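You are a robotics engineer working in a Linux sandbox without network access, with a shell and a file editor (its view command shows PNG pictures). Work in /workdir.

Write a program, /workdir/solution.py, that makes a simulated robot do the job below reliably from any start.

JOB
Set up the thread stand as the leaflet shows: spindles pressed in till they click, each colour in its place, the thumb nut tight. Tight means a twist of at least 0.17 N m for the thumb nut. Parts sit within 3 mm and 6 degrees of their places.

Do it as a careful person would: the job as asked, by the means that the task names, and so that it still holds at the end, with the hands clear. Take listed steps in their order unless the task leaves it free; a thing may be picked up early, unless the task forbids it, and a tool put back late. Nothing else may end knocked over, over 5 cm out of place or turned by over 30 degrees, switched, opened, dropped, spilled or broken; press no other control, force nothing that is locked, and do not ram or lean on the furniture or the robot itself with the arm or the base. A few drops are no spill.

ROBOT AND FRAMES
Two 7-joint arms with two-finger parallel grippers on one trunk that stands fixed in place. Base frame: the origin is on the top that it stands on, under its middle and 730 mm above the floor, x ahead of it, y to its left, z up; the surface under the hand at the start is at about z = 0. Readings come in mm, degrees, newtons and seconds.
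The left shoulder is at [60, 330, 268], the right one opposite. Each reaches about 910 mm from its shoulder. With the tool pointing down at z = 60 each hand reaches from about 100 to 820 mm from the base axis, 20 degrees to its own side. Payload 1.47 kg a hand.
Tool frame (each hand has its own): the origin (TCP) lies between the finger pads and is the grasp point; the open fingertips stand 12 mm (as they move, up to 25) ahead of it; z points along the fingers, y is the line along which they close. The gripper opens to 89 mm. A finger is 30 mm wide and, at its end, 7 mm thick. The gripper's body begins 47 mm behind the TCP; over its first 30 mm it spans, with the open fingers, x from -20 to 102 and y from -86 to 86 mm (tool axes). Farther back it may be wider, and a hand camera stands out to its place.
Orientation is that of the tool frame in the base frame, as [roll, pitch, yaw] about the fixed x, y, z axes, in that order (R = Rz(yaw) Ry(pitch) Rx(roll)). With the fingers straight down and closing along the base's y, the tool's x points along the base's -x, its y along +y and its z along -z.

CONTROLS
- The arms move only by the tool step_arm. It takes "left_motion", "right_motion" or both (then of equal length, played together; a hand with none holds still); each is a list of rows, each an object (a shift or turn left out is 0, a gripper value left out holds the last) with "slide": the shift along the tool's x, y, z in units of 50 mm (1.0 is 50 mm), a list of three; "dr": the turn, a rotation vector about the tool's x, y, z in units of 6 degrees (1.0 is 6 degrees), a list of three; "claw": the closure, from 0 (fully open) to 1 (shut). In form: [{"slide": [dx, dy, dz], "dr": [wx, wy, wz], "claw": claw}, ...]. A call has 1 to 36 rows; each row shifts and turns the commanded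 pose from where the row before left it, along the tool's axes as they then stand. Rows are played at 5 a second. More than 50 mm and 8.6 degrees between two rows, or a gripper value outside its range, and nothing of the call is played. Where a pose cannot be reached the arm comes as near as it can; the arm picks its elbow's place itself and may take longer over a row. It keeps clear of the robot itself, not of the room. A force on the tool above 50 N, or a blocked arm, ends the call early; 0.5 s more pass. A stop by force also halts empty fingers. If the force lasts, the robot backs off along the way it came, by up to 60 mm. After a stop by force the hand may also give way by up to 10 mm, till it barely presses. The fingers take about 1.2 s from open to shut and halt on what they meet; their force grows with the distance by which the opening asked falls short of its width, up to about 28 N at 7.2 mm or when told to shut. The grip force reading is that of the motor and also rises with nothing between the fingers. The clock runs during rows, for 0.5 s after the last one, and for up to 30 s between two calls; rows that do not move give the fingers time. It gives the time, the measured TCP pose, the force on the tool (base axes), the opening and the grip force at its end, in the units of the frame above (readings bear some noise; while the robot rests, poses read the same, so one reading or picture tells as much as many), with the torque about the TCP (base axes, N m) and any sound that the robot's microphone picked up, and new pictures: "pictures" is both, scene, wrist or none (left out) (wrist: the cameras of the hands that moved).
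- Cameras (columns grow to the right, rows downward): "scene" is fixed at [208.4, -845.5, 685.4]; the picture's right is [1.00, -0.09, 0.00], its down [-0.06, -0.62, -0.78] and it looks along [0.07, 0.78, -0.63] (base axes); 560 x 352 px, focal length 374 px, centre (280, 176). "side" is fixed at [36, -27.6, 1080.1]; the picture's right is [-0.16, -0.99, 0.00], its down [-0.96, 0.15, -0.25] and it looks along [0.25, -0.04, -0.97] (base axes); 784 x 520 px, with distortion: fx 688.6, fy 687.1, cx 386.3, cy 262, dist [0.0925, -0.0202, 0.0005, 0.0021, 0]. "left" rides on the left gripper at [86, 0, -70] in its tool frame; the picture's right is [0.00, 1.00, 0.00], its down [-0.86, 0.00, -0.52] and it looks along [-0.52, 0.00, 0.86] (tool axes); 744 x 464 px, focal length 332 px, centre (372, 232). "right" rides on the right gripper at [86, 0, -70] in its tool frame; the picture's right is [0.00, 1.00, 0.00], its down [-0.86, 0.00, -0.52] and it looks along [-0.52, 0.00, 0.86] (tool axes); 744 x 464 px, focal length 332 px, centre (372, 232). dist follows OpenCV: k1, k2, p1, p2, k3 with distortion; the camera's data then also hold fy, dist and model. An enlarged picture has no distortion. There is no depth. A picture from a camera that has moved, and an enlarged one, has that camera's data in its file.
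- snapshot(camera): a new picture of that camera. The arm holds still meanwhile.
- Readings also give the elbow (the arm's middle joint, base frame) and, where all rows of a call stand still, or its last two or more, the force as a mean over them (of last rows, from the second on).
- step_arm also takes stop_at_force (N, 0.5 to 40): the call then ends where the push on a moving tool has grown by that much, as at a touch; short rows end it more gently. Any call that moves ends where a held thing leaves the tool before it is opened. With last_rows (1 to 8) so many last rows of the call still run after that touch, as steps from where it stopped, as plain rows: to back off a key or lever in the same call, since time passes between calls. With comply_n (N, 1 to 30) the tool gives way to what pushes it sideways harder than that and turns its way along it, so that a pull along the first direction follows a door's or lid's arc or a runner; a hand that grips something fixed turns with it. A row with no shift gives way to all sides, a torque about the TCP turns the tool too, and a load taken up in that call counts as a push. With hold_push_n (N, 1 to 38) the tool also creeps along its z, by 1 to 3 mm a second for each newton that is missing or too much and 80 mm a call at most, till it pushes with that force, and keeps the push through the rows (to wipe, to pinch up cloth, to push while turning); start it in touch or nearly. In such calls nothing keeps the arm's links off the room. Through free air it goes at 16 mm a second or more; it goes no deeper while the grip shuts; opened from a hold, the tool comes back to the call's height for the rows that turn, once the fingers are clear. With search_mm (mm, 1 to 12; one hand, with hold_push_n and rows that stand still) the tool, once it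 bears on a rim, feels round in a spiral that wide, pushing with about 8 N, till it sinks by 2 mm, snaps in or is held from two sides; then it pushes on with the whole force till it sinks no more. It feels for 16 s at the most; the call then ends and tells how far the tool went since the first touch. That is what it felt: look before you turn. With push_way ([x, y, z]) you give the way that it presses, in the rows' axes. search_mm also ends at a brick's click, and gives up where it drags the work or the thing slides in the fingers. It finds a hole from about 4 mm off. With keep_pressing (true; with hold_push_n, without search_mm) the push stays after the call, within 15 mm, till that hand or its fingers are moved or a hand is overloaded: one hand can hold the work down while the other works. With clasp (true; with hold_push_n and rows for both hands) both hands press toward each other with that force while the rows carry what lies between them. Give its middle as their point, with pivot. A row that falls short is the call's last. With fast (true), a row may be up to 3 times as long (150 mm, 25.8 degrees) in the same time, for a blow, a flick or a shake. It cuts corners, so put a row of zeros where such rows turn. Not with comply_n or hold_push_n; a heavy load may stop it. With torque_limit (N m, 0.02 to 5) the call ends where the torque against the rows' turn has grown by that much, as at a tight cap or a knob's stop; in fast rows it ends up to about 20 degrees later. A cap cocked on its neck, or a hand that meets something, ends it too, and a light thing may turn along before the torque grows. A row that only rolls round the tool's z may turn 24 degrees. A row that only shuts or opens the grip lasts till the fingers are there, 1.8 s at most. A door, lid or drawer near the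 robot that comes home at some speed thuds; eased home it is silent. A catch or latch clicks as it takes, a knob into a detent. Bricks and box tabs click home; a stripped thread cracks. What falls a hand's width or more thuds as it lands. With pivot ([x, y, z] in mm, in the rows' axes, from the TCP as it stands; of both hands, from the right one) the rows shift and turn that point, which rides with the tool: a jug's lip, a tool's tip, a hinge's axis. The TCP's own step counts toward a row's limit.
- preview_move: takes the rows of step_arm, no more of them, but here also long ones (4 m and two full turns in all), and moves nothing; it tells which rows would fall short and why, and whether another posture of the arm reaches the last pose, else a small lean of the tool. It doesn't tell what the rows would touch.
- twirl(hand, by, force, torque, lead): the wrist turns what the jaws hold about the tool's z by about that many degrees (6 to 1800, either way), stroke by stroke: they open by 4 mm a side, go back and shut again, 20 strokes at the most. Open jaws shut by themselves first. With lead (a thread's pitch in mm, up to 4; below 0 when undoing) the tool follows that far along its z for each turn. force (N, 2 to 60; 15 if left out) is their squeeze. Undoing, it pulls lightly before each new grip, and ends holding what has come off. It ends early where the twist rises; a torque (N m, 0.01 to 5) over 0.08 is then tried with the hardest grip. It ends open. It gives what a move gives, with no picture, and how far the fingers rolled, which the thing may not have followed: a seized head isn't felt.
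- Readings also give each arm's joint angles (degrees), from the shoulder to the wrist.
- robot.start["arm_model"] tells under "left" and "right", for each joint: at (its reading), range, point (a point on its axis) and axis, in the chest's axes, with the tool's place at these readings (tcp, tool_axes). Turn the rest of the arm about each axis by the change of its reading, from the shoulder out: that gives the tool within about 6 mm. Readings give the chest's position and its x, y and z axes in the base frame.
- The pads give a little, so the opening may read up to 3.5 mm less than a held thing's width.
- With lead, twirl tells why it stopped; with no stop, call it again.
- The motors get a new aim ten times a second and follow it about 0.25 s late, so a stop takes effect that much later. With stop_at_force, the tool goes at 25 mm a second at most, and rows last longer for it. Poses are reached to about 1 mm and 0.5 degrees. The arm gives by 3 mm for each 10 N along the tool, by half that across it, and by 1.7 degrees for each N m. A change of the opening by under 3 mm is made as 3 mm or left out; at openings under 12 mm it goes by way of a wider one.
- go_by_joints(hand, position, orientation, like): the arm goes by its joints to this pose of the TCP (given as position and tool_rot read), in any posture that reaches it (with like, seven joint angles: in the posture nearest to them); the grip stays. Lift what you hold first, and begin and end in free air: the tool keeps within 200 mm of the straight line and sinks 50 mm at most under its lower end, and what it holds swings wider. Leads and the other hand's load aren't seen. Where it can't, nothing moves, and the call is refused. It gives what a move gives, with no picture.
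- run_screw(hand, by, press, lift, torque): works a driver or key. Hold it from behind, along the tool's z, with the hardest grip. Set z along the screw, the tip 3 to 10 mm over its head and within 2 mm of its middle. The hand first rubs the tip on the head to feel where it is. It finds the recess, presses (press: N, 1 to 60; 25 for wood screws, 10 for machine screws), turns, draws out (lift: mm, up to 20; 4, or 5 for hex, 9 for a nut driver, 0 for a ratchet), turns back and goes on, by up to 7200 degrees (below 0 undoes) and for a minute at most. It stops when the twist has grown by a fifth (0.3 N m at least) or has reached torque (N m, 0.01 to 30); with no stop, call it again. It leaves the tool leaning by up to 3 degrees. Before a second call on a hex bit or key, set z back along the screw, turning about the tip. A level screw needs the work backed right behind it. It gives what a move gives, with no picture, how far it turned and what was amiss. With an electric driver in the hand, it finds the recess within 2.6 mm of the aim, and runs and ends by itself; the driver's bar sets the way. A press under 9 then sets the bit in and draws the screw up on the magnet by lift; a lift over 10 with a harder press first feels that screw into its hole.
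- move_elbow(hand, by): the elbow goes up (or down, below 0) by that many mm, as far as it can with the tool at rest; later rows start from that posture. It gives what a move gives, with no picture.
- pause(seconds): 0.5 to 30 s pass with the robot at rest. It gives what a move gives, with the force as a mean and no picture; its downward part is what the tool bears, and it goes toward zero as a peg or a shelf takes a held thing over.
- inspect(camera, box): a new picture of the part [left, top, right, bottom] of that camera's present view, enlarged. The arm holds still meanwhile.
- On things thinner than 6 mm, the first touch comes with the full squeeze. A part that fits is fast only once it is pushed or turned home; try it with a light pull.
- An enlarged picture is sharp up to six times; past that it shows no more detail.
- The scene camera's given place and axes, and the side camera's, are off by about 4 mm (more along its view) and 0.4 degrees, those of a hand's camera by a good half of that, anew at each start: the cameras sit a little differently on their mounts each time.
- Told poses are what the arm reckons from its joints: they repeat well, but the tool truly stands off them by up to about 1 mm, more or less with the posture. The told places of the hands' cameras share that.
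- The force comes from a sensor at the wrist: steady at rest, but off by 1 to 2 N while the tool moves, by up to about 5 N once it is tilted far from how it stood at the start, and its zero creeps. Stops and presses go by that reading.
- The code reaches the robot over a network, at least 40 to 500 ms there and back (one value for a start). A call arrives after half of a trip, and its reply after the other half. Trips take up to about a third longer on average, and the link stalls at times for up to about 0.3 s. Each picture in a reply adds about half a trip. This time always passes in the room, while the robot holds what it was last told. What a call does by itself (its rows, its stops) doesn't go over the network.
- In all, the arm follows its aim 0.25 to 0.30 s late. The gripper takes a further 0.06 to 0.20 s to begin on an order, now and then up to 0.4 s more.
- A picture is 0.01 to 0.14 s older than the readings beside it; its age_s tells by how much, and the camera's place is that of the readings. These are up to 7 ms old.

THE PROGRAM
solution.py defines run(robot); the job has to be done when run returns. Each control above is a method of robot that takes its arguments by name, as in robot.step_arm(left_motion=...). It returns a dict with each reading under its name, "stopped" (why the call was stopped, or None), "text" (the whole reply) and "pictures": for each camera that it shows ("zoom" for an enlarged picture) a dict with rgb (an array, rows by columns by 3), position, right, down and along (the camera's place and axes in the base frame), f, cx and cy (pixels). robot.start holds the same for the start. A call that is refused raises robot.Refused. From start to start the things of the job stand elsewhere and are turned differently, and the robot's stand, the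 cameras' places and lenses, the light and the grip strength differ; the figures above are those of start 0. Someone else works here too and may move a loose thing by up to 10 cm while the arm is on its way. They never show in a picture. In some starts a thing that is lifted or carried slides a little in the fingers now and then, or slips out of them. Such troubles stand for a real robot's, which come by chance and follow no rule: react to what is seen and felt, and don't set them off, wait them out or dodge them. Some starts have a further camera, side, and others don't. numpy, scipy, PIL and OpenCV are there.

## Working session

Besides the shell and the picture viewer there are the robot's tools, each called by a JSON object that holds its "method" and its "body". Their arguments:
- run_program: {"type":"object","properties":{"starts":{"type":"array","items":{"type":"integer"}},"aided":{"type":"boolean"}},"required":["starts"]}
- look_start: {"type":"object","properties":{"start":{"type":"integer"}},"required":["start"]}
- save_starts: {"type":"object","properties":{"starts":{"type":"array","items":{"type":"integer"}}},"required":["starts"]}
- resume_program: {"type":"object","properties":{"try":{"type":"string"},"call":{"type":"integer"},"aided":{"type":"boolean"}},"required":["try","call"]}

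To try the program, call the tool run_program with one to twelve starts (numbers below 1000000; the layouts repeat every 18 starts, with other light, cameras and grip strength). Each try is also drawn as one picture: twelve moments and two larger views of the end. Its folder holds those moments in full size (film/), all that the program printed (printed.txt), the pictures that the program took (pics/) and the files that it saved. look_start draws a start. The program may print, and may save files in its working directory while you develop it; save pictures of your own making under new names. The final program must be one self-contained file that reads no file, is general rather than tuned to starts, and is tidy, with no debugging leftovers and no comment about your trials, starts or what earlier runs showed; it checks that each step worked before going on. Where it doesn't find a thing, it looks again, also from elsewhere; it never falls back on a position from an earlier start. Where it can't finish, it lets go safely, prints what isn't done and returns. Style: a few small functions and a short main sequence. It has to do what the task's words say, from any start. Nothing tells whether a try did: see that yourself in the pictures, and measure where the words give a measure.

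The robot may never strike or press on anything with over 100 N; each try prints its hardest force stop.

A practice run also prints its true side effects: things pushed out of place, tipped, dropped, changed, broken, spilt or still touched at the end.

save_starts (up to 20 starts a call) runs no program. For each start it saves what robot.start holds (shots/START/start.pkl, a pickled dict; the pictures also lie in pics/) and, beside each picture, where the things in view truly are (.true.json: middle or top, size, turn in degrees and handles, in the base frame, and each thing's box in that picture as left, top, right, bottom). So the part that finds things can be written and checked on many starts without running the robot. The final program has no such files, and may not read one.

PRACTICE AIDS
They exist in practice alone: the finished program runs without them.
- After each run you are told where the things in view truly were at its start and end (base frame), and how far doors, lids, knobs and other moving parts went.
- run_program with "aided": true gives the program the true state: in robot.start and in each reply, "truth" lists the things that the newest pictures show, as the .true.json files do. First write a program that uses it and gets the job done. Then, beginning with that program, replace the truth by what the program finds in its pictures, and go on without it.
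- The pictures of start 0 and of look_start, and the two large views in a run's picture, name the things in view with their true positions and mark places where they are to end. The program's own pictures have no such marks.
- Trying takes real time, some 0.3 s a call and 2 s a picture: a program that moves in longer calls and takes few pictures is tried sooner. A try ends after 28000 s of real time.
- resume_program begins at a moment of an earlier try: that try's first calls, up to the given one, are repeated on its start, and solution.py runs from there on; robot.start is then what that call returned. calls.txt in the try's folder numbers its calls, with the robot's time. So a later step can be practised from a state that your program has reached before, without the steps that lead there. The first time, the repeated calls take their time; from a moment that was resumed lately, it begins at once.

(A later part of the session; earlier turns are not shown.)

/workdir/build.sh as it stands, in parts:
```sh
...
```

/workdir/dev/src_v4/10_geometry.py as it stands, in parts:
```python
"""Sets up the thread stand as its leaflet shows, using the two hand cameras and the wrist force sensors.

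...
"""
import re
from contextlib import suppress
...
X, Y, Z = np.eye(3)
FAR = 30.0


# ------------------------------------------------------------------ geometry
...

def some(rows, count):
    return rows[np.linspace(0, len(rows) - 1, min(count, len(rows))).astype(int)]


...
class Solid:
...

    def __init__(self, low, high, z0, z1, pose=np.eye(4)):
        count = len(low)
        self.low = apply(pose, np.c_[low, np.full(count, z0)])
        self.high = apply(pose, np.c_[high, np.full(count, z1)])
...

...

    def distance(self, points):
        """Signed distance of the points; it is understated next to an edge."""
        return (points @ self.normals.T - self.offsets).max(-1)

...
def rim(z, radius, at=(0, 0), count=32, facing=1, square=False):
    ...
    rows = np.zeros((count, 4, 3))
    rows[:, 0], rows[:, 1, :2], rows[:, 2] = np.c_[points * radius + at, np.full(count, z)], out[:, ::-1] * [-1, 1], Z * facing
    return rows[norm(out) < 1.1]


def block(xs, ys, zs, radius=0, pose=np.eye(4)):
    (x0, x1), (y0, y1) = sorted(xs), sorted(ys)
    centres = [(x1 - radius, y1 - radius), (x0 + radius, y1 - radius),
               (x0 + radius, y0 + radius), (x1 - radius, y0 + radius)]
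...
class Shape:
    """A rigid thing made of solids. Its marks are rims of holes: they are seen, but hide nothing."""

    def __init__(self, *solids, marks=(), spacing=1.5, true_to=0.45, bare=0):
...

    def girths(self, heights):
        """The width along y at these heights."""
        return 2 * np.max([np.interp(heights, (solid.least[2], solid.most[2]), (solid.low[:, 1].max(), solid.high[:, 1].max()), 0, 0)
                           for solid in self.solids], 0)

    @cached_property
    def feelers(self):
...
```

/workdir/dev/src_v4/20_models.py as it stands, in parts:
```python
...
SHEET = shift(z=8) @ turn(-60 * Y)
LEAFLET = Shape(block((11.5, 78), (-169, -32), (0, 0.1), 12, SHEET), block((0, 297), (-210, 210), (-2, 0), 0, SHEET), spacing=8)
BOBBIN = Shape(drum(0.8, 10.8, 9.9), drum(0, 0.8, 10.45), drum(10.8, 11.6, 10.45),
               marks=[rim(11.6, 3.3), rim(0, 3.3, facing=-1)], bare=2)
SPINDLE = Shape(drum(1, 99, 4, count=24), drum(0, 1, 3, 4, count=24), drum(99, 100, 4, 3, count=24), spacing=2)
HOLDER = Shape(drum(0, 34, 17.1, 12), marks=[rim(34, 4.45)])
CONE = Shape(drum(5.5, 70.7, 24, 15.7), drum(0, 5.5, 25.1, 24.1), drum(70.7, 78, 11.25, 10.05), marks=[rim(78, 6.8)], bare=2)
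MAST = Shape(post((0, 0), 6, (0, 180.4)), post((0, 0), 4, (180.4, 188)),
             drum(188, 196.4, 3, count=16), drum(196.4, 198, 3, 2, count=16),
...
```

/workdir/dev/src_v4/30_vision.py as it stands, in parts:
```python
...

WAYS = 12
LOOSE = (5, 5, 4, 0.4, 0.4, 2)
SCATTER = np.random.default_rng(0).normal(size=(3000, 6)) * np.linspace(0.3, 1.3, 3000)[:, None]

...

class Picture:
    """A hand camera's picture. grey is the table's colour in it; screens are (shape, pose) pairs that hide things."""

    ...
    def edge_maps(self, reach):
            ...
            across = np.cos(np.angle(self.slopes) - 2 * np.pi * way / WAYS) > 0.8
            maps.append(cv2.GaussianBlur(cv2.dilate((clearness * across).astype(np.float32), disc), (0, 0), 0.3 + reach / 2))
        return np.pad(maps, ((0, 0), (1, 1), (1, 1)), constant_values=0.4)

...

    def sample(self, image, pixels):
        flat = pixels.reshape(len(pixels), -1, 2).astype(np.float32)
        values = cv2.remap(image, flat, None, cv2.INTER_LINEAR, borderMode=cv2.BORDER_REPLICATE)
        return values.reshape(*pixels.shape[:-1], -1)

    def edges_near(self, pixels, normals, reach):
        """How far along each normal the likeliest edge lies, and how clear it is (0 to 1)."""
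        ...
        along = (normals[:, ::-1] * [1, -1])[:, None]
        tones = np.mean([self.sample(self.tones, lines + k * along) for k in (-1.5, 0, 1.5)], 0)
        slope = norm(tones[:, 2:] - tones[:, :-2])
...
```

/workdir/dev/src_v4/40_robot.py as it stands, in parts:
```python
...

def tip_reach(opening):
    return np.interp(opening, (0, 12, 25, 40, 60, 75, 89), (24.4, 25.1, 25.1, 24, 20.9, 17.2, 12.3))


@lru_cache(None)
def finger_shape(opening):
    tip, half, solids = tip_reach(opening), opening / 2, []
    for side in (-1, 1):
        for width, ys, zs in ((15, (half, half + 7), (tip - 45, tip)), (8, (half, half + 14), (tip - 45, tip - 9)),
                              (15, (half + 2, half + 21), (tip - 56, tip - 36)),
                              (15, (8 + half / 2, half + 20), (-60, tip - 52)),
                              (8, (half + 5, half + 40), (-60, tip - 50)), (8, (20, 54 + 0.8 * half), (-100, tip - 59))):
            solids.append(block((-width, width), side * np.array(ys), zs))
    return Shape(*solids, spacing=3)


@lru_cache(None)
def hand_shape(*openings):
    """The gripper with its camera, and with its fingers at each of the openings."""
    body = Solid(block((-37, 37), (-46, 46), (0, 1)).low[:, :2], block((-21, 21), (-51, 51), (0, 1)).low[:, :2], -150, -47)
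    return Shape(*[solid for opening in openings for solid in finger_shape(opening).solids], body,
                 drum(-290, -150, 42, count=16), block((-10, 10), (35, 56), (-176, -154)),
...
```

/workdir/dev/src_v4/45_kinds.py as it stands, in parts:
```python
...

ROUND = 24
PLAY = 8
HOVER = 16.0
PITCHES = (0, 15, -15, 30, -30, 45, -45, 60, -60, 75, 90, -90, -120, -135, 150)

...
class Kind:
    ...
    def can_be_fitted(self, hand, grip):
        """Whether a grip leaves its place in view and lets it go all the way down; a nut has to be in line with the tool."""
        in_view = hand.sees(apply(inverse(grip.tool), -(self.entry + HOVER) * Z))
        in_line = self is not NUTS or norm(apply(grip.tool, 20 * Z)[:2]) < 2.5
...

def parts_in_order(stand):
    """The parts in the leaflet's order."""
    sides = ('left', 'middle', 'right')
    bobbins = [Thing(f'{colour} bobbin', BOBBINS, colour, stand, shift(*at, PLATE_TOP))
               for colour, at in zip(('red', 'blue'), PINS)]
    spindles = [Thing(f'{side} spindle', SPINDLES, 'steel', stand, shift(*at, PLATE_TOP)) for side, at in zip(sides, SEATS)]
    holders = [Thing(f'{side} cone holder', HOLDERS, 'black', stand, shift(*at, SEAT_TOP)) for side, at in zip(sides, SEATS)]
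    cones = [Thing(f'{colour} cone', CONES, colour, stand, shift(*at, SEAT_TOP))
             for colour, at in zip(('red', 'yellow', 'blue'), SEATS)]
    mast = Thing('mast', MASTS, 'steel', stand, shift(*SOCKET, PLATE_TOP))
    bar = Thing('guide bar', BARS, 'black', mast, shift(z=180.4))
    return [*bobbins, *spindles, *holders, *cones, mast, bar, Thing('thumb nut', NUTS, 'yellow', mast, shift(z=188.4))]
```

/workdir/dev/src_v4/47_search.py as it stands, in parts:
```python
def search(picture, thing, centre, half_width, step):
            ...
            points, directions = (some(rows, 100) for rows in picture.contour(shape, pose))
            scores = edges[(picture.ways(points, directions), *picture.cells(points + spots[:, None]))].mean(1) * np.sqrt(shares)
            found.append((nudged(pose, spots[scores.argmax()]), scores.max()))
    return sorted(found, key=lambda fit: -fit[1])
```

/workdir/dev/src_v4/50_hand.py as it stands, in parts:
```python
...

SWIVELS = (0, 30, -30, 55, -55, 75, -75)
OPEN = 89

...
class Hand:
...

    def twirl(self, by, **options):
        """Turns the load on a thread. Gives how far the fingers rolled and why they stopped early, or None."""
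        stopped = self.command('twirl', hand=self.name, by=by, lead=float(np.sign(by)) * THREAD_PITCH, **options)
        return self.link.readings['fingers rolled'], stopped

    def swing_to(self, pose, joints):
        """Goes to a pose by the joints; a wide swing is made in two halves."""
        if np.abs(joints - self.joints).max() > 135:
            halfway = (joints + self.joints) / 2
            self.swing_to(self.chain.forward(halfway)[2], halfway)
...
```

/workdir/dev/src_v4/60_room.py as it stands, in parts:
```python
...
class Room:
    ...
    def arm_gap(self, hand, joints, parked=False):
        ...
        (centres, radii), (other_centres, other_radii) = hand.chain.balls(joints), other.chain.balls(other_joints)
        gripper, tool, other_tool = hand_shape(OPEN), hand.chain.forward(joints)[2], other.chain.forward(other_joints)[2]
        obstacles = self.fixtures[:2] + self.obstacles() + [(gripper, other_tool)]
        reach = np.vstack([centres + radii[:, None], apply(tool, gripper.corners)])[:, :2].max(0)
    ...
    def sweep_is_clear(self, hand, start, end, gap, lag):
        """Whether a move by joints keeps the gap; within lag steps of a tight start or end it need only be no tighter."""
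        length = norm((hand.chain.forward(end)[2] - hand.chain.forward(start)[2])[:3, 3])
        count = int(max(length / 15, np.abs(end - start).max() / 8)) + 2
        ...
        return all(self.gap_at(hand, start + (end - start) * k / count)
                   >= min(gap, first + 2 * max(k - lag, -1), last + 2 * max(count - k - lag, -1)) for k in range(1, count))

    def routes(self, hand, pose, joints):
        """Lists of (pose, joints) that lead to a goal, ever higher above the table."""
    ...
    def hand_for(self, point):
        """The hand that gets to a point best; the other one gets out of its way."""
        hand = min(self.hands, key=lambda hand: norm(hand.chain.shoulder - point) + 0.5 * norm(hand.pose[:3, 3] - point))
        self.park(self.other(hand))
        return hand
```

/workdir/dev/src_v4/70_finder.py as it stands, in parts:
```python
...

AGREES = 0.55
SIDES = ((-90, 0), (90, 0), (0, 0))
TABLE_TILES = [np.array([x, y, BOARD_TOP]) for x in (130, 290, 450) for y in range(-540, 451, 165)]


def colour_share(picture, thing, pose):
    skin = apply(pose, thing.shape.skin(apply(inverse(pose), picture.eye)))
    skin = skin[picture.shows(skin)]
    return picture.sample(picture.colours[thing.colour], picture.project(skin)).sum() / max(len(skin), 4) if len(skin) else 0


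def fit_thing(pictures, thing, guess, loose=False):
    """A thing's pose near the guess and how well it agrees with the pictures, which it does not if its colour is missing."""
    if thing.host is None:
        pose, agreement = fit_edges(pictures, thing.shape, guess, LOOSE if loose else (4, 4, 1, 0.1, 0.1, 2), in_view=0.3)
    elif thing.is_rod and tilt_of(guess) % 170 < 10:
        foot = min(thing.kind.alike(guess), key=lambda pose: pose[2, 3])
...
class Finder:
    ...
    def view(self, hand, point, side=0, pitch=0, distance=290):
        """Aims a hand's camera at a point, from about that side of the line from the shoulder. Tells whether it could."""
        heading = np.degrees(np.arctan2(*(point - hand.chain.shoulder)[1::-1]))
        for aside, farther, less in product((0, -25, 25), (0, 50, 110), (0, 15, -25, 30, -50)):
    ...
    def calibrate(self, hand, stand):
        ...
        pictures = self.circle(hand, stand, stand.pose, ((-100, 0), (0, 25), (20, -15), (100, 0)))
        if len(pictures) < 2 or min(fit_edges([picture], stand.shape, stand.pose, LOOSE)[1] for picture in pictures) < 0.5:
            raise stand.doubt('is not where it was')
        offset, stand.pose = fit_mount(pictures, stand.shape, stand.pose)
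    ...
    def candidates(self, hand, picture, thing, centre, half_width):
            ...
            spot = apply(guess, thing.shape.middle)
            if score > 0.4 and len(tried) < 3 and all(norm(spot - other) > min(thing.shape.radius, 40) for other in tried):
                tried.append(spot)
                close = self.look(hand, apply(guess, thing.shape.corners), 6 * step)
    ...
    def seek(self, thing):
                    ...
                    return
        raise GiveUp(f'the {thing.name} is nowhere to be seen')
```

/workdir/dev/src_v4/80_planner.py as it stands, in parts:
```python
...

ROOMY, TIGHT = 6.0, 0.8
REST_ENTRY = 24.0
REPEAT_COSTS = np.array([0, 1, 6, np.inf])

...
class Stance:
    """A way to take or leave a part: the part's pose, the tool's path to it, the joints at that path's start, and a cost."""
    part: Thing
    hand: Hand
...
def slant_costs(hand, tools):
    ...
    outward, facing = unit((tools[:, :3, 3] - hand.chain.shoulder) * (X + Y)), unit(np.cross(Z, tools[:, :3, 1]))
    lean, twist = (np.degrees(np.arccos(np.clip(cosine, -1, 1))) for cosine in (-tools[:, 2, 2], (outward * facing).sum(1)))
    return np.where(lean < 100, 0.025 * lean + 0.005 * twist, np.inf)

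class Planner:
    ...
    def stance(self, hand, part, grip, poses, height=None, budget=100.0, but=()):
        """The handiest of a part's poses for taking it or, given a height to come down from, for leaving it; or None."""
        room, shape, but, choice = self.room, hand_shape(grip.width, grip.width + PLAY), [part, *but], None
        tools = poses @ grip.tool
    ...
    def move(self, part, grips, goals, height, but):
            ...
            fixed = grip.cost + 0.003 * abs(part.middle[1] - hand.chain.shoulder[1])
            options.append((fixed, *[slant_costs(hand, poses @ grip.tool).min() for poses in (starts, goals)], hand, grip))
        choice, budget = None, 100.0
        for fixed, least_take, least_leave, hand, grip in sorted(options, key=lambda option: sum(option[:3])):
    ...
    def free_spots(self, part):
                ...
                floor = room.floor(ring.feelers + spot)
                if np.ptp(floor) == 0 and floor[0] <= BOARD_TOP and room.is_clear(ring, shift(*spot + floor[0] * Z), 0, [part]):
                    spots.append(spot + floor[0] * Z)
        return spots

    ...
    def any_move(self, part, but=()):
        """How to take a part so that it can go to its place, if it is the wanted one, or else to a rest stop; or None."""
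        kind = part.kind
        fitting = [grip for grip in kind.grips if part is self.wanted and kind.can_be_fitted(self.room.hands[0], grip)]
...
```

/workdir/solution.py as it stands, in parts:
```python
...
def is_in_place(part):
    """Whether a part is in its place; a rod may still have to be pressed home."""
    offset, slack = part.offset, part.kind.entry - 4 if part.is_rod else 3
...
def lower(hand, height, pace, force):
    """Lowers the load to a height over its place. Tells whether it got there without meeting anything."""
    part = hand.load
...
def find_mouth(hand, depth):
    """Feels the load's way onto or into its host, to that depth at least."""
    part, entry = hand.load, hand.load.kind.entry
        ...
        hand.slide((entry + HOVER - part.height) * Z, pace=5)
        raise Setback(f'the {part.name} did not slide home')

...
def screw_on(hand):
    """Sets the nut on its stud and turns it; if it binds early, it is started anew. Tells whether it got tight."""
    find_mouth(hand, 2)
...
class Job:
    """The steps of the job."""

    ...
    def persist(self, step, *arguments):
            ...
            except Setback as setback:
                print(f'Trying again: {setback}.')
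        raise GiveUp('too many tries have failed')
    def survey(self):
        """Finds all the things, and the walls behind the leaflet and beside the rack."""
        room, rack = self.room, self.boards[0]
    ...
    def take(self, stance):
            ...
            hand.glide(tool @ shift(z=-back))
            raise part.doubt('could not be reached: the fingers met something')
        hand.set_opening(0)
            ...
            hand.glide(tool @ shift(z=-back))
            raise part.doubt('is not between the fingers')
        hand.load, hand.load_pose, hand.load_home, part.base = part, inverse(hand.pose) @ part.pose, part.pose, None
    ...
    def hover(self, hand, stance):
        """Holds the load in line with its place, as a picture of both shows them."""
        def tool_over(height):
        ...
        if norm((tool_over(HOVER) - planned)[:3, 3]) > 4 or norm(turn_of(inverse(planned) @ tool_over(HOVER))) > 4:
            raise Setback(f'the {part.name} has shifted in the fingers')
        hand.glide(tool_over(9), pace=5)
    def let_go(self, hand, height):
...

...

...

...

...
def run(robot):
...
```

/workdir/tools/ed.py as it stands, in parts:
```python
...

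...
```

```bash
cd /workdir && python - <<'E'
import sys
sys.path.insert(0,'/workdir/tools')
from ed import *
between('10','"""Sets up','import re','''"""Sets up the thread stand as its leaflet shows: bobbins, spindles, cone holders, cones, mast, guide bar, thumb nut.

Things are found by laying their models' outlines on the hand cameras' pictures. Each part is looked at before it is
gripped, measured in the fingers over its place, put there by touch, and looked at again once it has been let go.
After a setback, whatever has gone astray is sought and the step is planned anew.

Lengths are in mm, angles in degrees, forces in N. A pose is a 4x4 matrix in the robot's base frame.
"""
''')
ed('10','''FAR = 30.0

''','''FAR = 30.0  # gaps wider than this are not worked out

''',
'''def some(rows, count):
''','''def some(rows, count):
    """At most that many of the rows, evenly picked."""
''',
'''    rows[:, 0], rows[:, 1, :2], rows[:, 2] = np.c_[points * radius + at, np.full(count, z)], out[:, ::-1] * [-1, 1], Z * facing
''','''    rows[:, 0] = np.c_[points * radius + at, np.full(count, z)]
    rows[:, 1, :2], rows[:, 2] = out[:, ::-1] * [-1, 1], Z * facing
''',
'''pose=np.eye(4)):
    outline = circle''','''pose=np.eye(4)):
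    """An upright cylinder or cut cone."""
    outline = circle''',
'''def block(xs, ys, zs, radius=0, pose=np.eye(4)):
''','''def block(xs, ys, zs, radius=0, pose=np.eye(4)):
    """A box whose upright edges are rounded to the radius."""
''',
'''    """A rigid thing made of solids. Its marks are rims of holes: they are seen, but hide nothing."""
''','''    """A rigid thing made of solids, of which the first has the thing's colour and the last few (bare) do not.

    Its marks are rims of holes: they are seen, but hide nothing. true_to is how closely it follows the real thing.
    """
''',
'''        return 2 * np.max([np.interp(heights, (solid.least[2], solid.most[2]), (solid.low[:, 1].max(), solid.high[:, 1].max()), 0, 0)
                           for solid in self.solids], 0)
''','''        return np.max([solid.girths(heights) for solid in self.solids], 0)
''',
'''    def distance(self, points):
''','''    def girths(self, heights):
        halves = self.low[:, 1].max(), self.high[:, 1].max()
        return 2 * np.interp(heights, (self.least[2], self.most[2]), halves, 0, 0)

    def distance(self, points):
''')
ed('20','''LEAFLET = Shape(block((11.5, 78), (-169, -32), (0, 0.1), 12, SHEET), block((0, 297), (-210, 210), (-2, 0), 0, SHEET), spacing=8)
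''','''LEAFLET = Shape(block((11.5, 78), (-169, -32), (0, 0.1), 12, SHEET),
                block((0, 297), (-210, 210), (-2, 0), 0, SHEET), spacing=8)
''','''drum(70.7, 78, 11.25, 10.05), marks''','''drum(70.7, 78, 11.25, 10.05),
             marks''')
ed('30','''WAYS = 12
LOOSE = (5, 5, 4, 0.4, 0.4, 2)
''','''WAYS = 12  # the number of edge directions that are told apart
LOOSE = (5, 5, 4, 0.4, 0.4, 2)  # how far off an uncalibrated camera may see a large thing: three shifts, three turns
''','''            maps.append(cv2.GaussianBlur(cv2.dilate((clearness * across).astype(np.float32), disc), (0, 0), 0.3 + reach / 2))
''','''            widened = cv2.dilate((clearness * across).astype(np.float32), disc)
            maps.append(cv2.GaussianBlur(widened, (0, 0), 0.3 + reach / 2))
''','''    def sample(self, image, pixels):
        flat = pixels.reshape(len(pixels), -1, 2).astype(np.float32)
        values = cv2.remap(image, flat, None, cv2.INTER_LINEAR, borderMode=cv2.BORDER_REPLICATE)
        return values.reshape(*pixels.shape[:-1], -1)

''','','self.sample(self.tones','sample(self.tones','''class Picture:
''','''def sample(image, pixels):
    flat = pixels.reshape(len(pixels), -1, 2).astype(np.float32)
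    values = cv2.remap(image, flat, None, cv2.INTER_LINEAR, borderMode=cv2.BORDER_REPLICATE)
    return values.reshape(*pixels.shape[:-1], -1)


class Picture:
''')
between('40','''@lru_cache(None)
def finger_shape''','''    return Shape(*[solid for opening''','''@lru_cache(None)
def finger_shape(opening):
    """Both fingers with their linkages."""
    tip, half = tip_reach(opening), opening / 2
    links = ((15, (half, half + 7), (tip - 45, tip)), (8, (half, half + 14), (tip - 45, tip - 9)),
             (15, (half + 2, half + 21), (tip - 56, tip - 36)), (15, (8 + half / 2, half + 20), (-60, tip - 52)),
             (8, (half + 5, half + 40), (-60, tip - 50)), (8, (20, 54 + 0.8 * half), (-100, tip - 59)))
    return Shape(*[block((-x, x), side * np.array(ys), zs) for side in (-1, 1) for x, ys, zs in links], spacing=3)


@lru_cache(None)
def hand_shape(*openings):
    """The gripper with its camera, and with its fingers at each of the openings."""
    square = np.array([(1, 1), (-1, 1), (-1, -1), (1, -1)])
    body = Solid(square * (37, 46), square * (21, 51), -150, -47)
''')
ed('40','''def tip_reach(opening):
''','''def tip_reach(opening):
    """How far the fingertips stand ahead of the TCP."""
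''')
ed('45','''ROUND = 24
PLAY = 8
HOVER = 16.0
''','''ROUND = 24  # the number of turns about its axis in which a round part is tried
PLAY = 8  # how much wider than a part the fingers are opened
HOVER = 16.0  # how high over its host a part is held to be measured
''','''        """Whether a grip leaves its place in view and lets it go all the way down; a nut has to be in line with the tool."""
''','''        """Whether a grip leaves its place in view and lets it go all the way down or, if it is a nut, be twirled."""
''')
between('45','def parts_in_order',None,'''def parts_in_order(stand):
    """The parts in the leaflet's order, and within each step from left to right."""
    def row(name, kind, colours, places, height):
        labels = colours if len(set(colours)) > 1 else ('left', 'middle', 'right')
        return [Thing(f'{label} {name}', kind, colour, stand, shift(*at, height))
                for label, colour, at in zip(labels, colours, places)]

    mast = Thing('mast', MASTS, 'steel', stand, shift(*SOCKET, PLATE_TOP))
    return [*row('bobbin', BOBBINS, ['red', 'blue'], PINS, PLATE_TOP),
            *row('spindle', SPINDLES, ['steel'] * 3, SEATS, PLATE_TOP),
            *row('cone holder', HOLDERS, ['black'] * 3, SEATS, SEAT_TOP),
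            *row('cone', CONES, ['red', 'yellow', 'blue'], SEATS, SEAT_TOP),
            mast,
            Thing('guide bar', BARS, 'black', mast, shift(z=180.4)),
            Thing('thumb nut', NUTS, 'yellow', mast, shift(z=188.4))]
''')
# search moves to the finder's section
s=open('src/47_search.py').read()
import os;os.remove('src/47_search.py')
s=s.replace('''            scores = edges[(picture.ways(points, directions), *picture.cells(points + spots[:, None]))].mean(1) * np.sqrt(shares)
''','''            on_edges = edges[(picture.ways(points, directions), *picture.cells(points + spots[:, None]))].mean(1)
            scores = on_edges * np.sqrt(shares)
''')
ed('70','''

def colour_share''',s+'''

def colour_share''')
ed('50','''SWIVELS = (0, 30, -30, 55, -55, 75, -75)
''','''SWIVELS = (0, 30, -30, 55, -55, 75, -75)  # angles of the third joint, which swings the elbow aside
''')
between('50','    def twirl(','    def swing_to','''    def twirl(self, by, **options):
        """Turns the load on its thread. Gives how far the fingers rolled, and whether they met the torque."""
        reply = self.link.call('twirl', hand=self.name, by=by, lead=float(np.sign(by)) * THREAD_PITCH, **options)
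        self.aim = self.pose
        if self.opening < 12:
            self.lose_load()
        return reply.get('fingers rolled', 0), 'rose to the torque' in (reply['stopped'] or '')

''')
ed('60','''        gripper, tool, other_tool = hand_shape(OPEN), hand.chain.forward(joints)[2], other.chain.forward(other_joints)[2]
''','''        tool, other_tool = hand.chain.forward(joints)[2], other.chain.forward(other_joints)[2]
        gripper = hand_shape(OPEN)
''','''        """Whether a move by joints keeps the gap; within lag steps of a tight start or end it need only be no tighter."""
''','''        """Whether a move by joints keeps the gap or, within lag steps of a tight start or end, gets no tighter."""
''','''                   >= min(gap, first + 2 * max(k - lag, -1), last + 2 * max(count - k - lag, -1)) for k in range(1, count))
''','''                   >= min(gap, first + 2 * max(k - lag, -1), last + 2 * max(count - k - lag, -1))
                   for k in range(1, count))
''','''        hand = min(self.hands, key=lambda hand: norm(hand.chain.shoulder - point) + 0.5 * norm(hand.pose[:3, 3] - point))
''','''        hand = min(self.hands, key=lambda hand: 2 * norm(hand.chain.shoulder - point) + norm(hand.pose[:3, 3] - point))
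''')
ed('70','''AGREES = 0.55
SIDES = ((-90, 0), (90, 0), (0, 0))
''','''AGREES = 0.55  # the share of its outline that has to lie on edges for a thing to count as found
SIDES = ((-90, 0), (90, 0), (0, 0))
''','''    return picture.sample(picture.colours[thing.colour], picture.project(skin)).sum() / max(len(skin), 4) if len(skin) else 0
''','''    return sample(picture.colours[thing.colour], picture.project(skin)).sum() / max(len(skin), 4) if len(skin) else 0
''','''    """A thing's pose near the guess and how well it agrees with the pictures, which it does not if its colour is missing."""
    if thing.host is None:
        pose, agreement = fit_edges(pictures, thing.shape, guess, LOOSE if loose else (4, 4, 1, 0.1, 0.1, 2), in_view=0.3)
''','''    """A thing's pose near the guess, and how well it agrees with the pictures: not at all if its colour is missing."""
    if thing.host is None:
        spread = LOOSE if loose else (4, 4, 1, 0.1, 0.1, 2)
        pose, agreement = fit_edges(pictures, thing.shape, guess, spread, in_view=0.3)
''','''        """Aims a hand's camera at a point, from about that side of the line from the shoulder. Tells whether it could."""
''','''        """Aims a hand's camera at a point, from about that side as seen from the shoulder. Tells whether it could."""
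''','''        if len(pictures) < 2 or min(fit_edges([picture], stand.shape, stand.pose, LOOSE)[1] for picture in pictures) < 0.5:
''','''        agreements = [fit_edges([picture], stand.shape, stand.pose, LOOSE)[1] for picture in pictures]
        if len(pictures) < 2 or min(agreements) < 0.5:
''','''            if score > 0.4 and len(tried) < 3 and all(norm(spot - other) > min(thing.shape.radius, 40) for other in tried):
''','''            is_new = all(norm(spot - other) > min(thing.shape.radius, 40) for other in tried)
            if score > 0.4 and len(tried) < 3 and is_new:
''')
ed('80','''ROOMY, TIGHT = 6.0, 0.8
REST_ENTRY = 24.0
''','''ROOMY, TIGHT = 6.0, 0.8  # the gap around the fingers that is sought, and the least that will do
REST_ENTRY = 24.0  # the height from which a part is lowered when it is put down for another grip
''','''    """A way to take or leave a part: the part's pose, the tool's path to it, the joints at that path's start, and a cost."""
''','''    """A way to take or leave a part: the part's pose, the tool's path to it, the joints at its start, and a cost."""
''','''    lean, twist = (np.degrees(np.arccos(np.clip(cosine, -1, 1))) for cosine in (-tools[:, 2, 2], (outward * facing).sum(1)))
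''','''    lean, twist = np.degrees(np.arccos(np.clip([-tools[:, 2, 2], (outward * facing).sum(1)], -1, 1)))
''','''        """The handiest of a part's poses for taking it or, given a height to come down from, for leaving it; or None."""
''','''        """The handiest of the poses for taking a part or, given a height to come down from, for leaving it; or None."""
''','''            options.append((fixed, *[slant_costs(hand, poses @ grip.tool).min() for poses in (starts, goals)], hand, grip))
''','''            least_costs = [slant_costs(hand, poses @ grip.tool).min() for poses in (starts, goals)]
            options.append((fixed, *least_costs, hand, grip))
''','''                if np.ptp(floor) == 0 and floor[0] <= BOARD_TOP and room.is_clear(ring, shift(*spot + floor[0] * Z), 0, [part]):
                    spots.append(spot + floor[0] * Z)
''','''                spot = spot + floor[0] * Z
                if np.ptp(floor) == 0 and spot[2] <= BOARD_TOP and room.is_clear(ring, shift(*spot), 0, [part]):
                    spots.append(spot)
''','''        """How to take a part so that it can go to its place, if it is the wanted one, or else to a rest stop; or None."""
''','''        """How to take a part so that it can go to its place, if it is the wanted one, else to a rest stop; or None."""
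''')
E
cat > src/90_job.py <<'E'


# ------------------------------------------------------------------ the job

TRIES = 20
CLICK_FORCES = (14, 27, 40)
NUT_TORQUE = 0.23  # N m, with a margin over the 0.17 that counts as tight
# How far a load may be from where it was gripped: if it has stayed put, has tipped, or has slid along the pads.
IN_HAND = ((1, 0.8, 1.5, 0.5, 1, 0.3), (3, 0.8, 4, 0.5, 8, 0.3), (3, 0.8, 12, 2, 8, 0.3))


def is_in_place(part):
    """Whether a part is in its place; a rod may still have to be pressed home."""
    offset, slack = part.offset, part.kind.entry - 4 if part.is_rod else 3
    twist = tilt_of(offset) if part.kind.turns == ROUND else norm(turn_of(offset))
    return norm(offset[:2, 3]) < 3 and abs(offset[2, 3]) < slack and twist < 6


def measure_load(hand, picture):
    """Finds how the load truly sits in the fingers."""
    part, tool = hand.load, picture.camera @ inverse(hand.mount)
    for _ in range(3):
        guess = tool @ hand.load_pose
        fits = [fit_edges([picture], part.shape, guess, spread, tool @ shift(z=15)) for spread in IN_HAND]
        pose, agreement = best((pose, agreement - 0.07 * rank) for rank, (pose, agreement) in enumerate(fits))
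        hand.load_pose = inverse(tool) @ pose
        if agreement > 0.65:
            break
    part.pose = hand.pose @ hand.load_pose


def lower(hand, height, pace, force):
    """Lowers the load to a height over its place. Tells whether it got there without meeting anything."""
    part = hand.load
    return part.height < height or not hand.slide((height - part.height) * part.place[:3, 2], pace, stop_at_force=force)


def find_mouth(hand, depth):
    """Feels the load's way onto or into its host, to that depth at least."""
    part, entry = hand.load, hand.load.kind.entry
    hand.slide(apply(part.place, (entry + 3) * Z) - (part.pose - hand.pose + hand.aim)[:3, 3], pace=3, stop_at_force=4)
    if not any(lower(hand, entry - 7, 1, force) or part.height < entry - depth for force in (3.5, 6, 6)):
        hand.play([{}] * 2, hold_push_n=4, search_mm=3, push_way=(-Z @ hand.aim[:3, :3]).tolist())
    if part.height > entry - depth:
        hand.slide((entry + HOVER - part.height) * Z, pace=5)
        raise Setback(f'the {part.name} did not slide home')


def insert(hand):
    """Slides the load down to its seat, or as far as the fingertips allow."""
    find_mouth(hand, 4.5)
    if lower(hand, 12, pace=4, force=6) or lower(hand, 12, pace=3, force=6):
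        lower(hand, max(6 - hand.grip.fingertips, -5), pace=1, force=4)


def screw_on(hand):
    """Sets the nut on its stud and turns it; if it binds early, it is started anew. Tells whether it got tight."""
    find_mouth(hand, 2)
    start, turned = hand.pose, 0
    for _ in range(8):
        rolled, tight = hand.twirl(1800, torque=NUT_TORQUE)
        turned += rolled
        sunk = min(turned / 360 * THREAD_PITCH, THREAD_LENGTH)
        if tight and sunk > THREAD_LENGTH / 2:
            return True
        if tight:
            hand.twirl(-max(turned, 10))
            turned = sunk = 0
        hand.slide((start - hand.aim)[:3, 3] - sunk * Z, pace=2, stop_at_force=4)
    return False


class Job:
    """The steps of the job."""

    def __init__(self, robot):
        self.link = Link(robot)
        self.hands = [Hand(self.link, 'left'), Hand(self.link, 'right')]
        self.stand, self.leaflet = Thing('stand', STANDS, 'green'), Thing('leaflet', LEAFLETS, 'green')
        self.boards = [Thing('rack', RACKS, 'wood'), Thing('tray', TRAYS, 'wood')]
        self.parts = parts_in_order(self.stand)
        self.bar = next(part for part in self.parts if part.kind is BARS)
        self.room = Room(self.hands, [self.leaflet, self.stand, *self.boards, *self.parts])
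        self.finder, self.planner = Finder(self.room), None

    def persist(self, step, thing):
        """Repeats a step with a thing until it tells that it is done. Before each try, what is lost is sought."""
        self.planner = Planner(self.room, thing)
        for _ in range(TRIES):
            try:
                for other in self.room.things:
                    if other.hint is not None:
                        self.finder.seek(other)
                if step(thing):
                    return
            except Setback as setback:
                print(f'Trying again: {setback}.')
        raise GiveUp(f'the {thing.name} is not right after {TRIES} tries')

    def survey(self):
        """Finds all the things, and the walls behind the leaflet and beside the rack."""
        room, rack = self.room, self.boards[0]
        for hand in self.hands[::-1]:
            hand.slide(max((hand.park - hand.pose)[2, 3], 0) * Z)
            room.park(hand)
            hand.grey = table_grey(hand.look().rgb)
        self.find_large_things()
        room.limits = np.array([self.leaflet.pose[0, 3] + 195, max(room.limits[1], rack.pose[1, 3] + 285)])
        for rod, at in zip((part for part in self.parts if part.is_rod), (*RACK_SPINDLES, RACK_MAST)):
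            rod.pose, rod.base = rack.pose @ shift(*at, BOARD_TOP), rack
        for hand in self.hands:
            room.choose_park(hand)
        for board in self.boards:
            self.persist(self.find_parts, board)

    def find_large_things(self):
        """Looks around from the hands' waiting places for the leaflet, the stand and the boards."""
        for yaw, (hand, board) in product((0, 30, -30), list(zip(self.hands, self.boards))[::-1]):
            for pitch, centre, things in ((35, 550 * X, [self.leaflet]),
                                          (0, 330 * X + 0.6 * hand.park[1, 3] * Y, [self.stand, board])):
                if any(thing.lost for thing in things):
                    hand.glide(nudged(hand.park, rotation_vector=yaw * Z) @ turn(pitch * Y))
                    self.finder.scan(hand, centre, 250, things)
        for thing in (self.leaflet, self.stand, *self.boards):
            if thing.lost:
                raise GiveUp(f'the {thing.name} is nowhere to be seen')

    def find_parts(self, board):
        """Calibrates the camera on a board's side and finds the parts around it; those it misses are sought later."""
        hand = self.hands[self.boards.index(board)]
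        kinds = (HOLDERS, NUTS) if board.kind is RACKS else (BOBBINS, CONES, BARS)
        parts = [part for part in self.parts[::-1] if part.kind in kinds and part.lost]
        self.finder.calibrate(hand, self.stand)
        for side, pitch, distance in ((0, 12, 420), (70, 0, 330), (-70, 0, 330)):
            if any(part.lost for part in parts) and self.finder.view(hand, board.middle, side, pitch, distance):
                if not self.finder.confirm(hand, board, board.pose) and side == 0:
                    raise board.doubt('is not where it was')
                self.finder.scan(hand, board.middle, 190, parts)
        for part in parts:
            part.hint = board.pose if part.lost else None
        return True

    def approach(self, stance):
        self.planner.tried.append(stance)
        self.room.park(self.room.other(stance.hand))
        self.room.travel(stance.hand, stance.path[0], stance.joints)

    def reach(self, stance):
        """Looks at a part once more, and puts the open fingers around it."""
        part, hand, grip = stance.part, stance.hand, stance.grip
        hand.set_opening(grip.width + PLAY)
        self.approach(stance)
        self.finder.check_others(hand, but=part)
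        if not self.finder.confirm(hand, part, stance.pose):
            raise part.doubt('is not where it was')
        tool, back = part.pose @ grip.tool, standoff(part, grip)
        hand.glide(tool @ shift(z=15 - back))
        if not hand.feel_to(tool):
            hand.glide(tool @ shift(z=-back))
            raise part.doubt('could not be reached')

    def take(self, stance):
        part, hand, grip = stance.part, stance.hand, stance.grip
        self.reach(stance)
        hand.set_opening(0)
        if abs(hand.opening - grip.width) > 4.5:
            hand.set_opening(max(hand.opening, grip.width) + PLAY)
            hand.glide(part.pose @ grip.tool @ shift(z=-standoff(part, grip)))
            raise part.doubt('is not between the fingers')
        hand.load, hand.load_pose, hand.load_home, part.base = part, inverse(hand.pose) @ part.pose, part.pose, None
        hand.load_pose[1, 3], self.link.clicked = 0, False
        self.room.lift(hand)

    def measure_hosts(self, hand, close):
        """Finds where the stand, and the mast if the load goes on that, truly are."""
        for host in dict.fromkeys((self.stand, hand.load.host)):
            pictures = [close, self.finder.look(hand, host.corners, at=host)]
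            close.screens = pictures[1].screens
            spread = (2, 2, 0.5, 0.1, 0.1, 1) if host is self.stand else (0.5, 0.5, 0.3, 0.5, 0.5, 1)
            pose, agreement = fit_edges(pictures, host.shape, host.pose, spread, host.pose)
            if agreement > 0.45:
                self.room.update(host, pose)
            elif host is self.stand:
                raise host.doubt('is not where it was')

    def hover(self, hand, stance):
        """Holds the load in line with its place, as a picture of both shows them."""
        def tool_over(height):
            return part.place @ shift(z=part.kind.entry + height) @ inverse(hand.load_pose)

        part = hand.load
        hand.load_pose = hand.load_pose @ inverse(stance.pose) @ part.place
        planned = tool_over(HOVER)
        self.approach(stance)
        if part.kind.peek:
            hand.slide(part.place[:3, :2] @ part.kind.peek)
        mouth = apply(part.place, grid(22, 22) + part.kind.entry * Z)
        close = self.finder.look(hand, np.vstack([part.corners, mouth]), 5, at=part)
        measure_load(hand, close)
        self.measure_hosts(hand, close)
        if norm((tool_over(HOVER) - planned)[:3, 3]) > 4 or norm(turn_of(inverse(planned) @ tool_over(HOVER))) > 4:
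            raise Setback(f'the {part.name} has shifted in the fingers')
        hand.glide(tool_over(9), pace=5)

    def let_go(self, hand, height):
        """Opens the fingers, lifts them clear of the part and of its host, and looks whether the part has stayed."""
        up = max(height + HOVER, standoff(hand.load, hand.grip))
        part = hand.release()
        hand.slide(up * Z, pace=12)
        if not self.finder.confirm(hand, part, part.pose, part.hint):
            raise part.doubt('is not where it was left')

    def put_down(self, hand):
        """Leaves the load on a free spot or, failing that, where it came from."""
        part = hand.load
        for goals in (*self.planner.rest_stops(part), part.kind.alike(hand.load_home)):
            stance = self.planner.stance(hand, part, hand.grip, goals, REST_ENTRY)
            if stance:
                self.approach(stance)
                hand.glide(stance.path[-1], pace=2, stop_at_force=4)
                hand.load_home = part.righted
                return self.let_go(hand, 0)
        raise GiveUp(f'there is no room to put the {part.name} down')

    def put_straight_down(self, hand):
        hand.slide(-hand.load.corners[:, 2].min() * Z, pace=3, stop_at_force=4)
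        self.let_go(hand, 0)

    def leave(self, hand):
        """Puts the load in its place or, where this grip does not allow that, down for another grip."""
        part, kind, grip = hand.load, hand.load.kind, hand.grip
        wanted = part is self.planner.wanted and kind.can_be_fitted(hand, grip)
        stance = wanted and self.planner.stance(hand, part, grip, kind.alike(part.place), kind.entry)
        if not stance:
            return self.put_down(hand)
        self.hover(hand, stance)
        if kind is NUTS:
            part.done = screw_on(hand)
            hand.load_pose = inverse(hand.pose) @ part.place
        else:
            insert(hand)
        self.let_go(hand, kind.entry)

    def press_home(self, rod):
        """Presses on a rod's top with shut fingers: a spindle till it clicks, the mast till it stands on the bottom."""
        press = Grip(shift(*2 * rod.shape.middle + tip_reach(0) * Z) @ DOWN, 0)
        hands = sorted(self.hands, key=lambda hand: norm(hand.pose[:3, 3] - rod.middle))
        stances = (self.planner.stance(hand, rod, press, rod.kind.alike(rod.pose), 0) for hand in hands)
        stance = next(filter(None, stances), None)
        if not stance:
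            raise GiveUp(f'no hand can press the {rod.name} home')
        hand = stance.hand
        hand.set_opening(0)
        self.approach(stance)
        for force in CLICK_FORCES if rod.kind is SPINDLES else (5,):
            touched = hand.slide(-(HOVER + rod.kind.entry) * Z, pace=1.5, stop_at_force=force)
            height = (hand.pose - rod.place @ press.tool)[2, 3]
            if self.link.clicked or not touched:
                break
        hand.slide((HOVER + rod.kind.entry - height) * Z)
        if abs(height) > 2.5:
            raise rod.doubt('is not at its depth')

    def fit(self, part):
        """Brings a part a step nearer to its place. Tells whether it is there."""
        if not (part.done or any(hand.load for hand in self.hands) or is_in_place(part)):
            stance = self.planner.next_take(part)
            if not stance:
                self.planner.tried.clear()
                raise part.doubt('is out of reach')
            self.take(stance)
        for hand in self.hands:
            if hand.load:
                self.leave(hand)
        if is_in_place(part):
            if part.kind is NUTS and not part.done:
                raise GiveUp(f'the {part.name} does not get tight')
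            if part.is_rod:
                self.press_home(part)
            part.pose, part.base, part.done = part.place, part.host, True
        return part.done

    def square_up(self, bar):
        """Tells whether the bar is square to the stand. If the nut has dragged it round, turns it most of that back."""
        hand = self.room.hand_for(bar.middle)
        if not (self.finder.view(hand, bar.middle) and self.finder.confirm(hand, bar, bar.pose)):
            raise bar.doubt('is not where it was')
        twist = turn_of(inverse(self.stand.pose) @ bar.pose)[2]
        if abs(twist) > 3:
            self.pinch(bar, bar.pose @ turn(-0.75 * twist * Z))
        return abs(twist) <= 3

    def pinch(self, part, pose):
        """Shuts the flat pads on a part as if it were in that pose, which turns it so, and opens them again."""
        stance = self.planner.any_move(part)
        if not stance:
            raise GiveUp(f'no hand can set the {part.name} straight')
        hand, tool, wide = stance.hand, pose @ stance.grip.tool, stance.grip.width + 2 * PLAY
        hand.set_opening(wide)
        self.approach(stance)
        hand.glide(tool @ shift(z=-30))
        if hand.feel_to(tool):
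            hand.set_opening(0)
            hand.set_opening(wide)
        hand.glide(tool @ shift(z=-30))

    def withdraw(self):
        """Puts down what is still held and takes the hands clear."""
        for hand, step in product(self.hands, (self.put_down, self.put_down, self.put_straight_down)):
            with suppress(Setback, GiveUp):
                if hand.load:
                    step(hand)
        for hand in self.hands * 2:
            with suppress(Setback):
                self.room.park(hand)


def run(robot):
    job = Job(robot)
    try:
        job.survey()
        for part in job.parts:
            job.persist(job.fit, part)
        job.persist(job.square_up, job.bar)
        print('The thread stand is set up.')
    except (Setback, GiveUp) as reason:
        missing = ', '.join(part.name for part in job.parts if not part.done)
        print(f'Giving up: {reason}. Not fitted: {missing or "nothing"}.')
    job.withdraw()
E
./build.sh && python tools/lint.py && python - <<'E'
import glob
def load(d):
    g={'__name__':'__main__'};exec(''.join(open(f).read() for f in sorted(glob.glob(d+'/*.py'))),g);return g
import numpy as np
a,b=load('/workdir/dev/src_v4'),load('/workdir/src')
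print(np.abs(a['hand_shape'](30).corners-b['hand_shape'](30).corners).max())
for k in ('BOBBINS','SPINDLES','HOLDERS','CONES','MASTS','BARS','NUTS'): print(k,[(g.width,g.cost) for g in a[k].grips]==[(g.width,g.cost) for g in b[k].grips],len(b[k].grips))
print([(p.name,p.colour)==(q.name,q.colour) and np.allclose(p.seat,q.seat) for p,q in zip(a['parts_in_order'](1),b['parts_in_order'](1))])
E
```

```text
1783 solution.py
unused ['run']
long fit_edges 25
long stance 24
0.0
BOBBINS True 225
SPINDLES True 240
HOLDERS True 225
CONES True 87
MASTS True 153
BARS True 84
NUTS True 173
[True, True, True, True, True, True, True, True, True, True, True, True, True, True]
```

```bash
cd /workdir && python - <<'E'
import sys
sys.path.insert(0,'/workdir/tools')
from ed import *
ed('90','''        hand = self.room.hand_for(bar.middle)
        if not (self.finder.view(hand, bar.middle) and self.finder.confirm(hand, bar, bar.pose)):
''','''        hand, dragged = self.room.hand_for(bar.middle), bar.pose @ turn(-5 * Z)
        if not (self.finder.view(hand, bar.middle) and self.finder.confirm(hand, bar, bar.pose, dragged)):
''')
E
./build.sh dev/debug.py
```

```text
1881 solution.py
```

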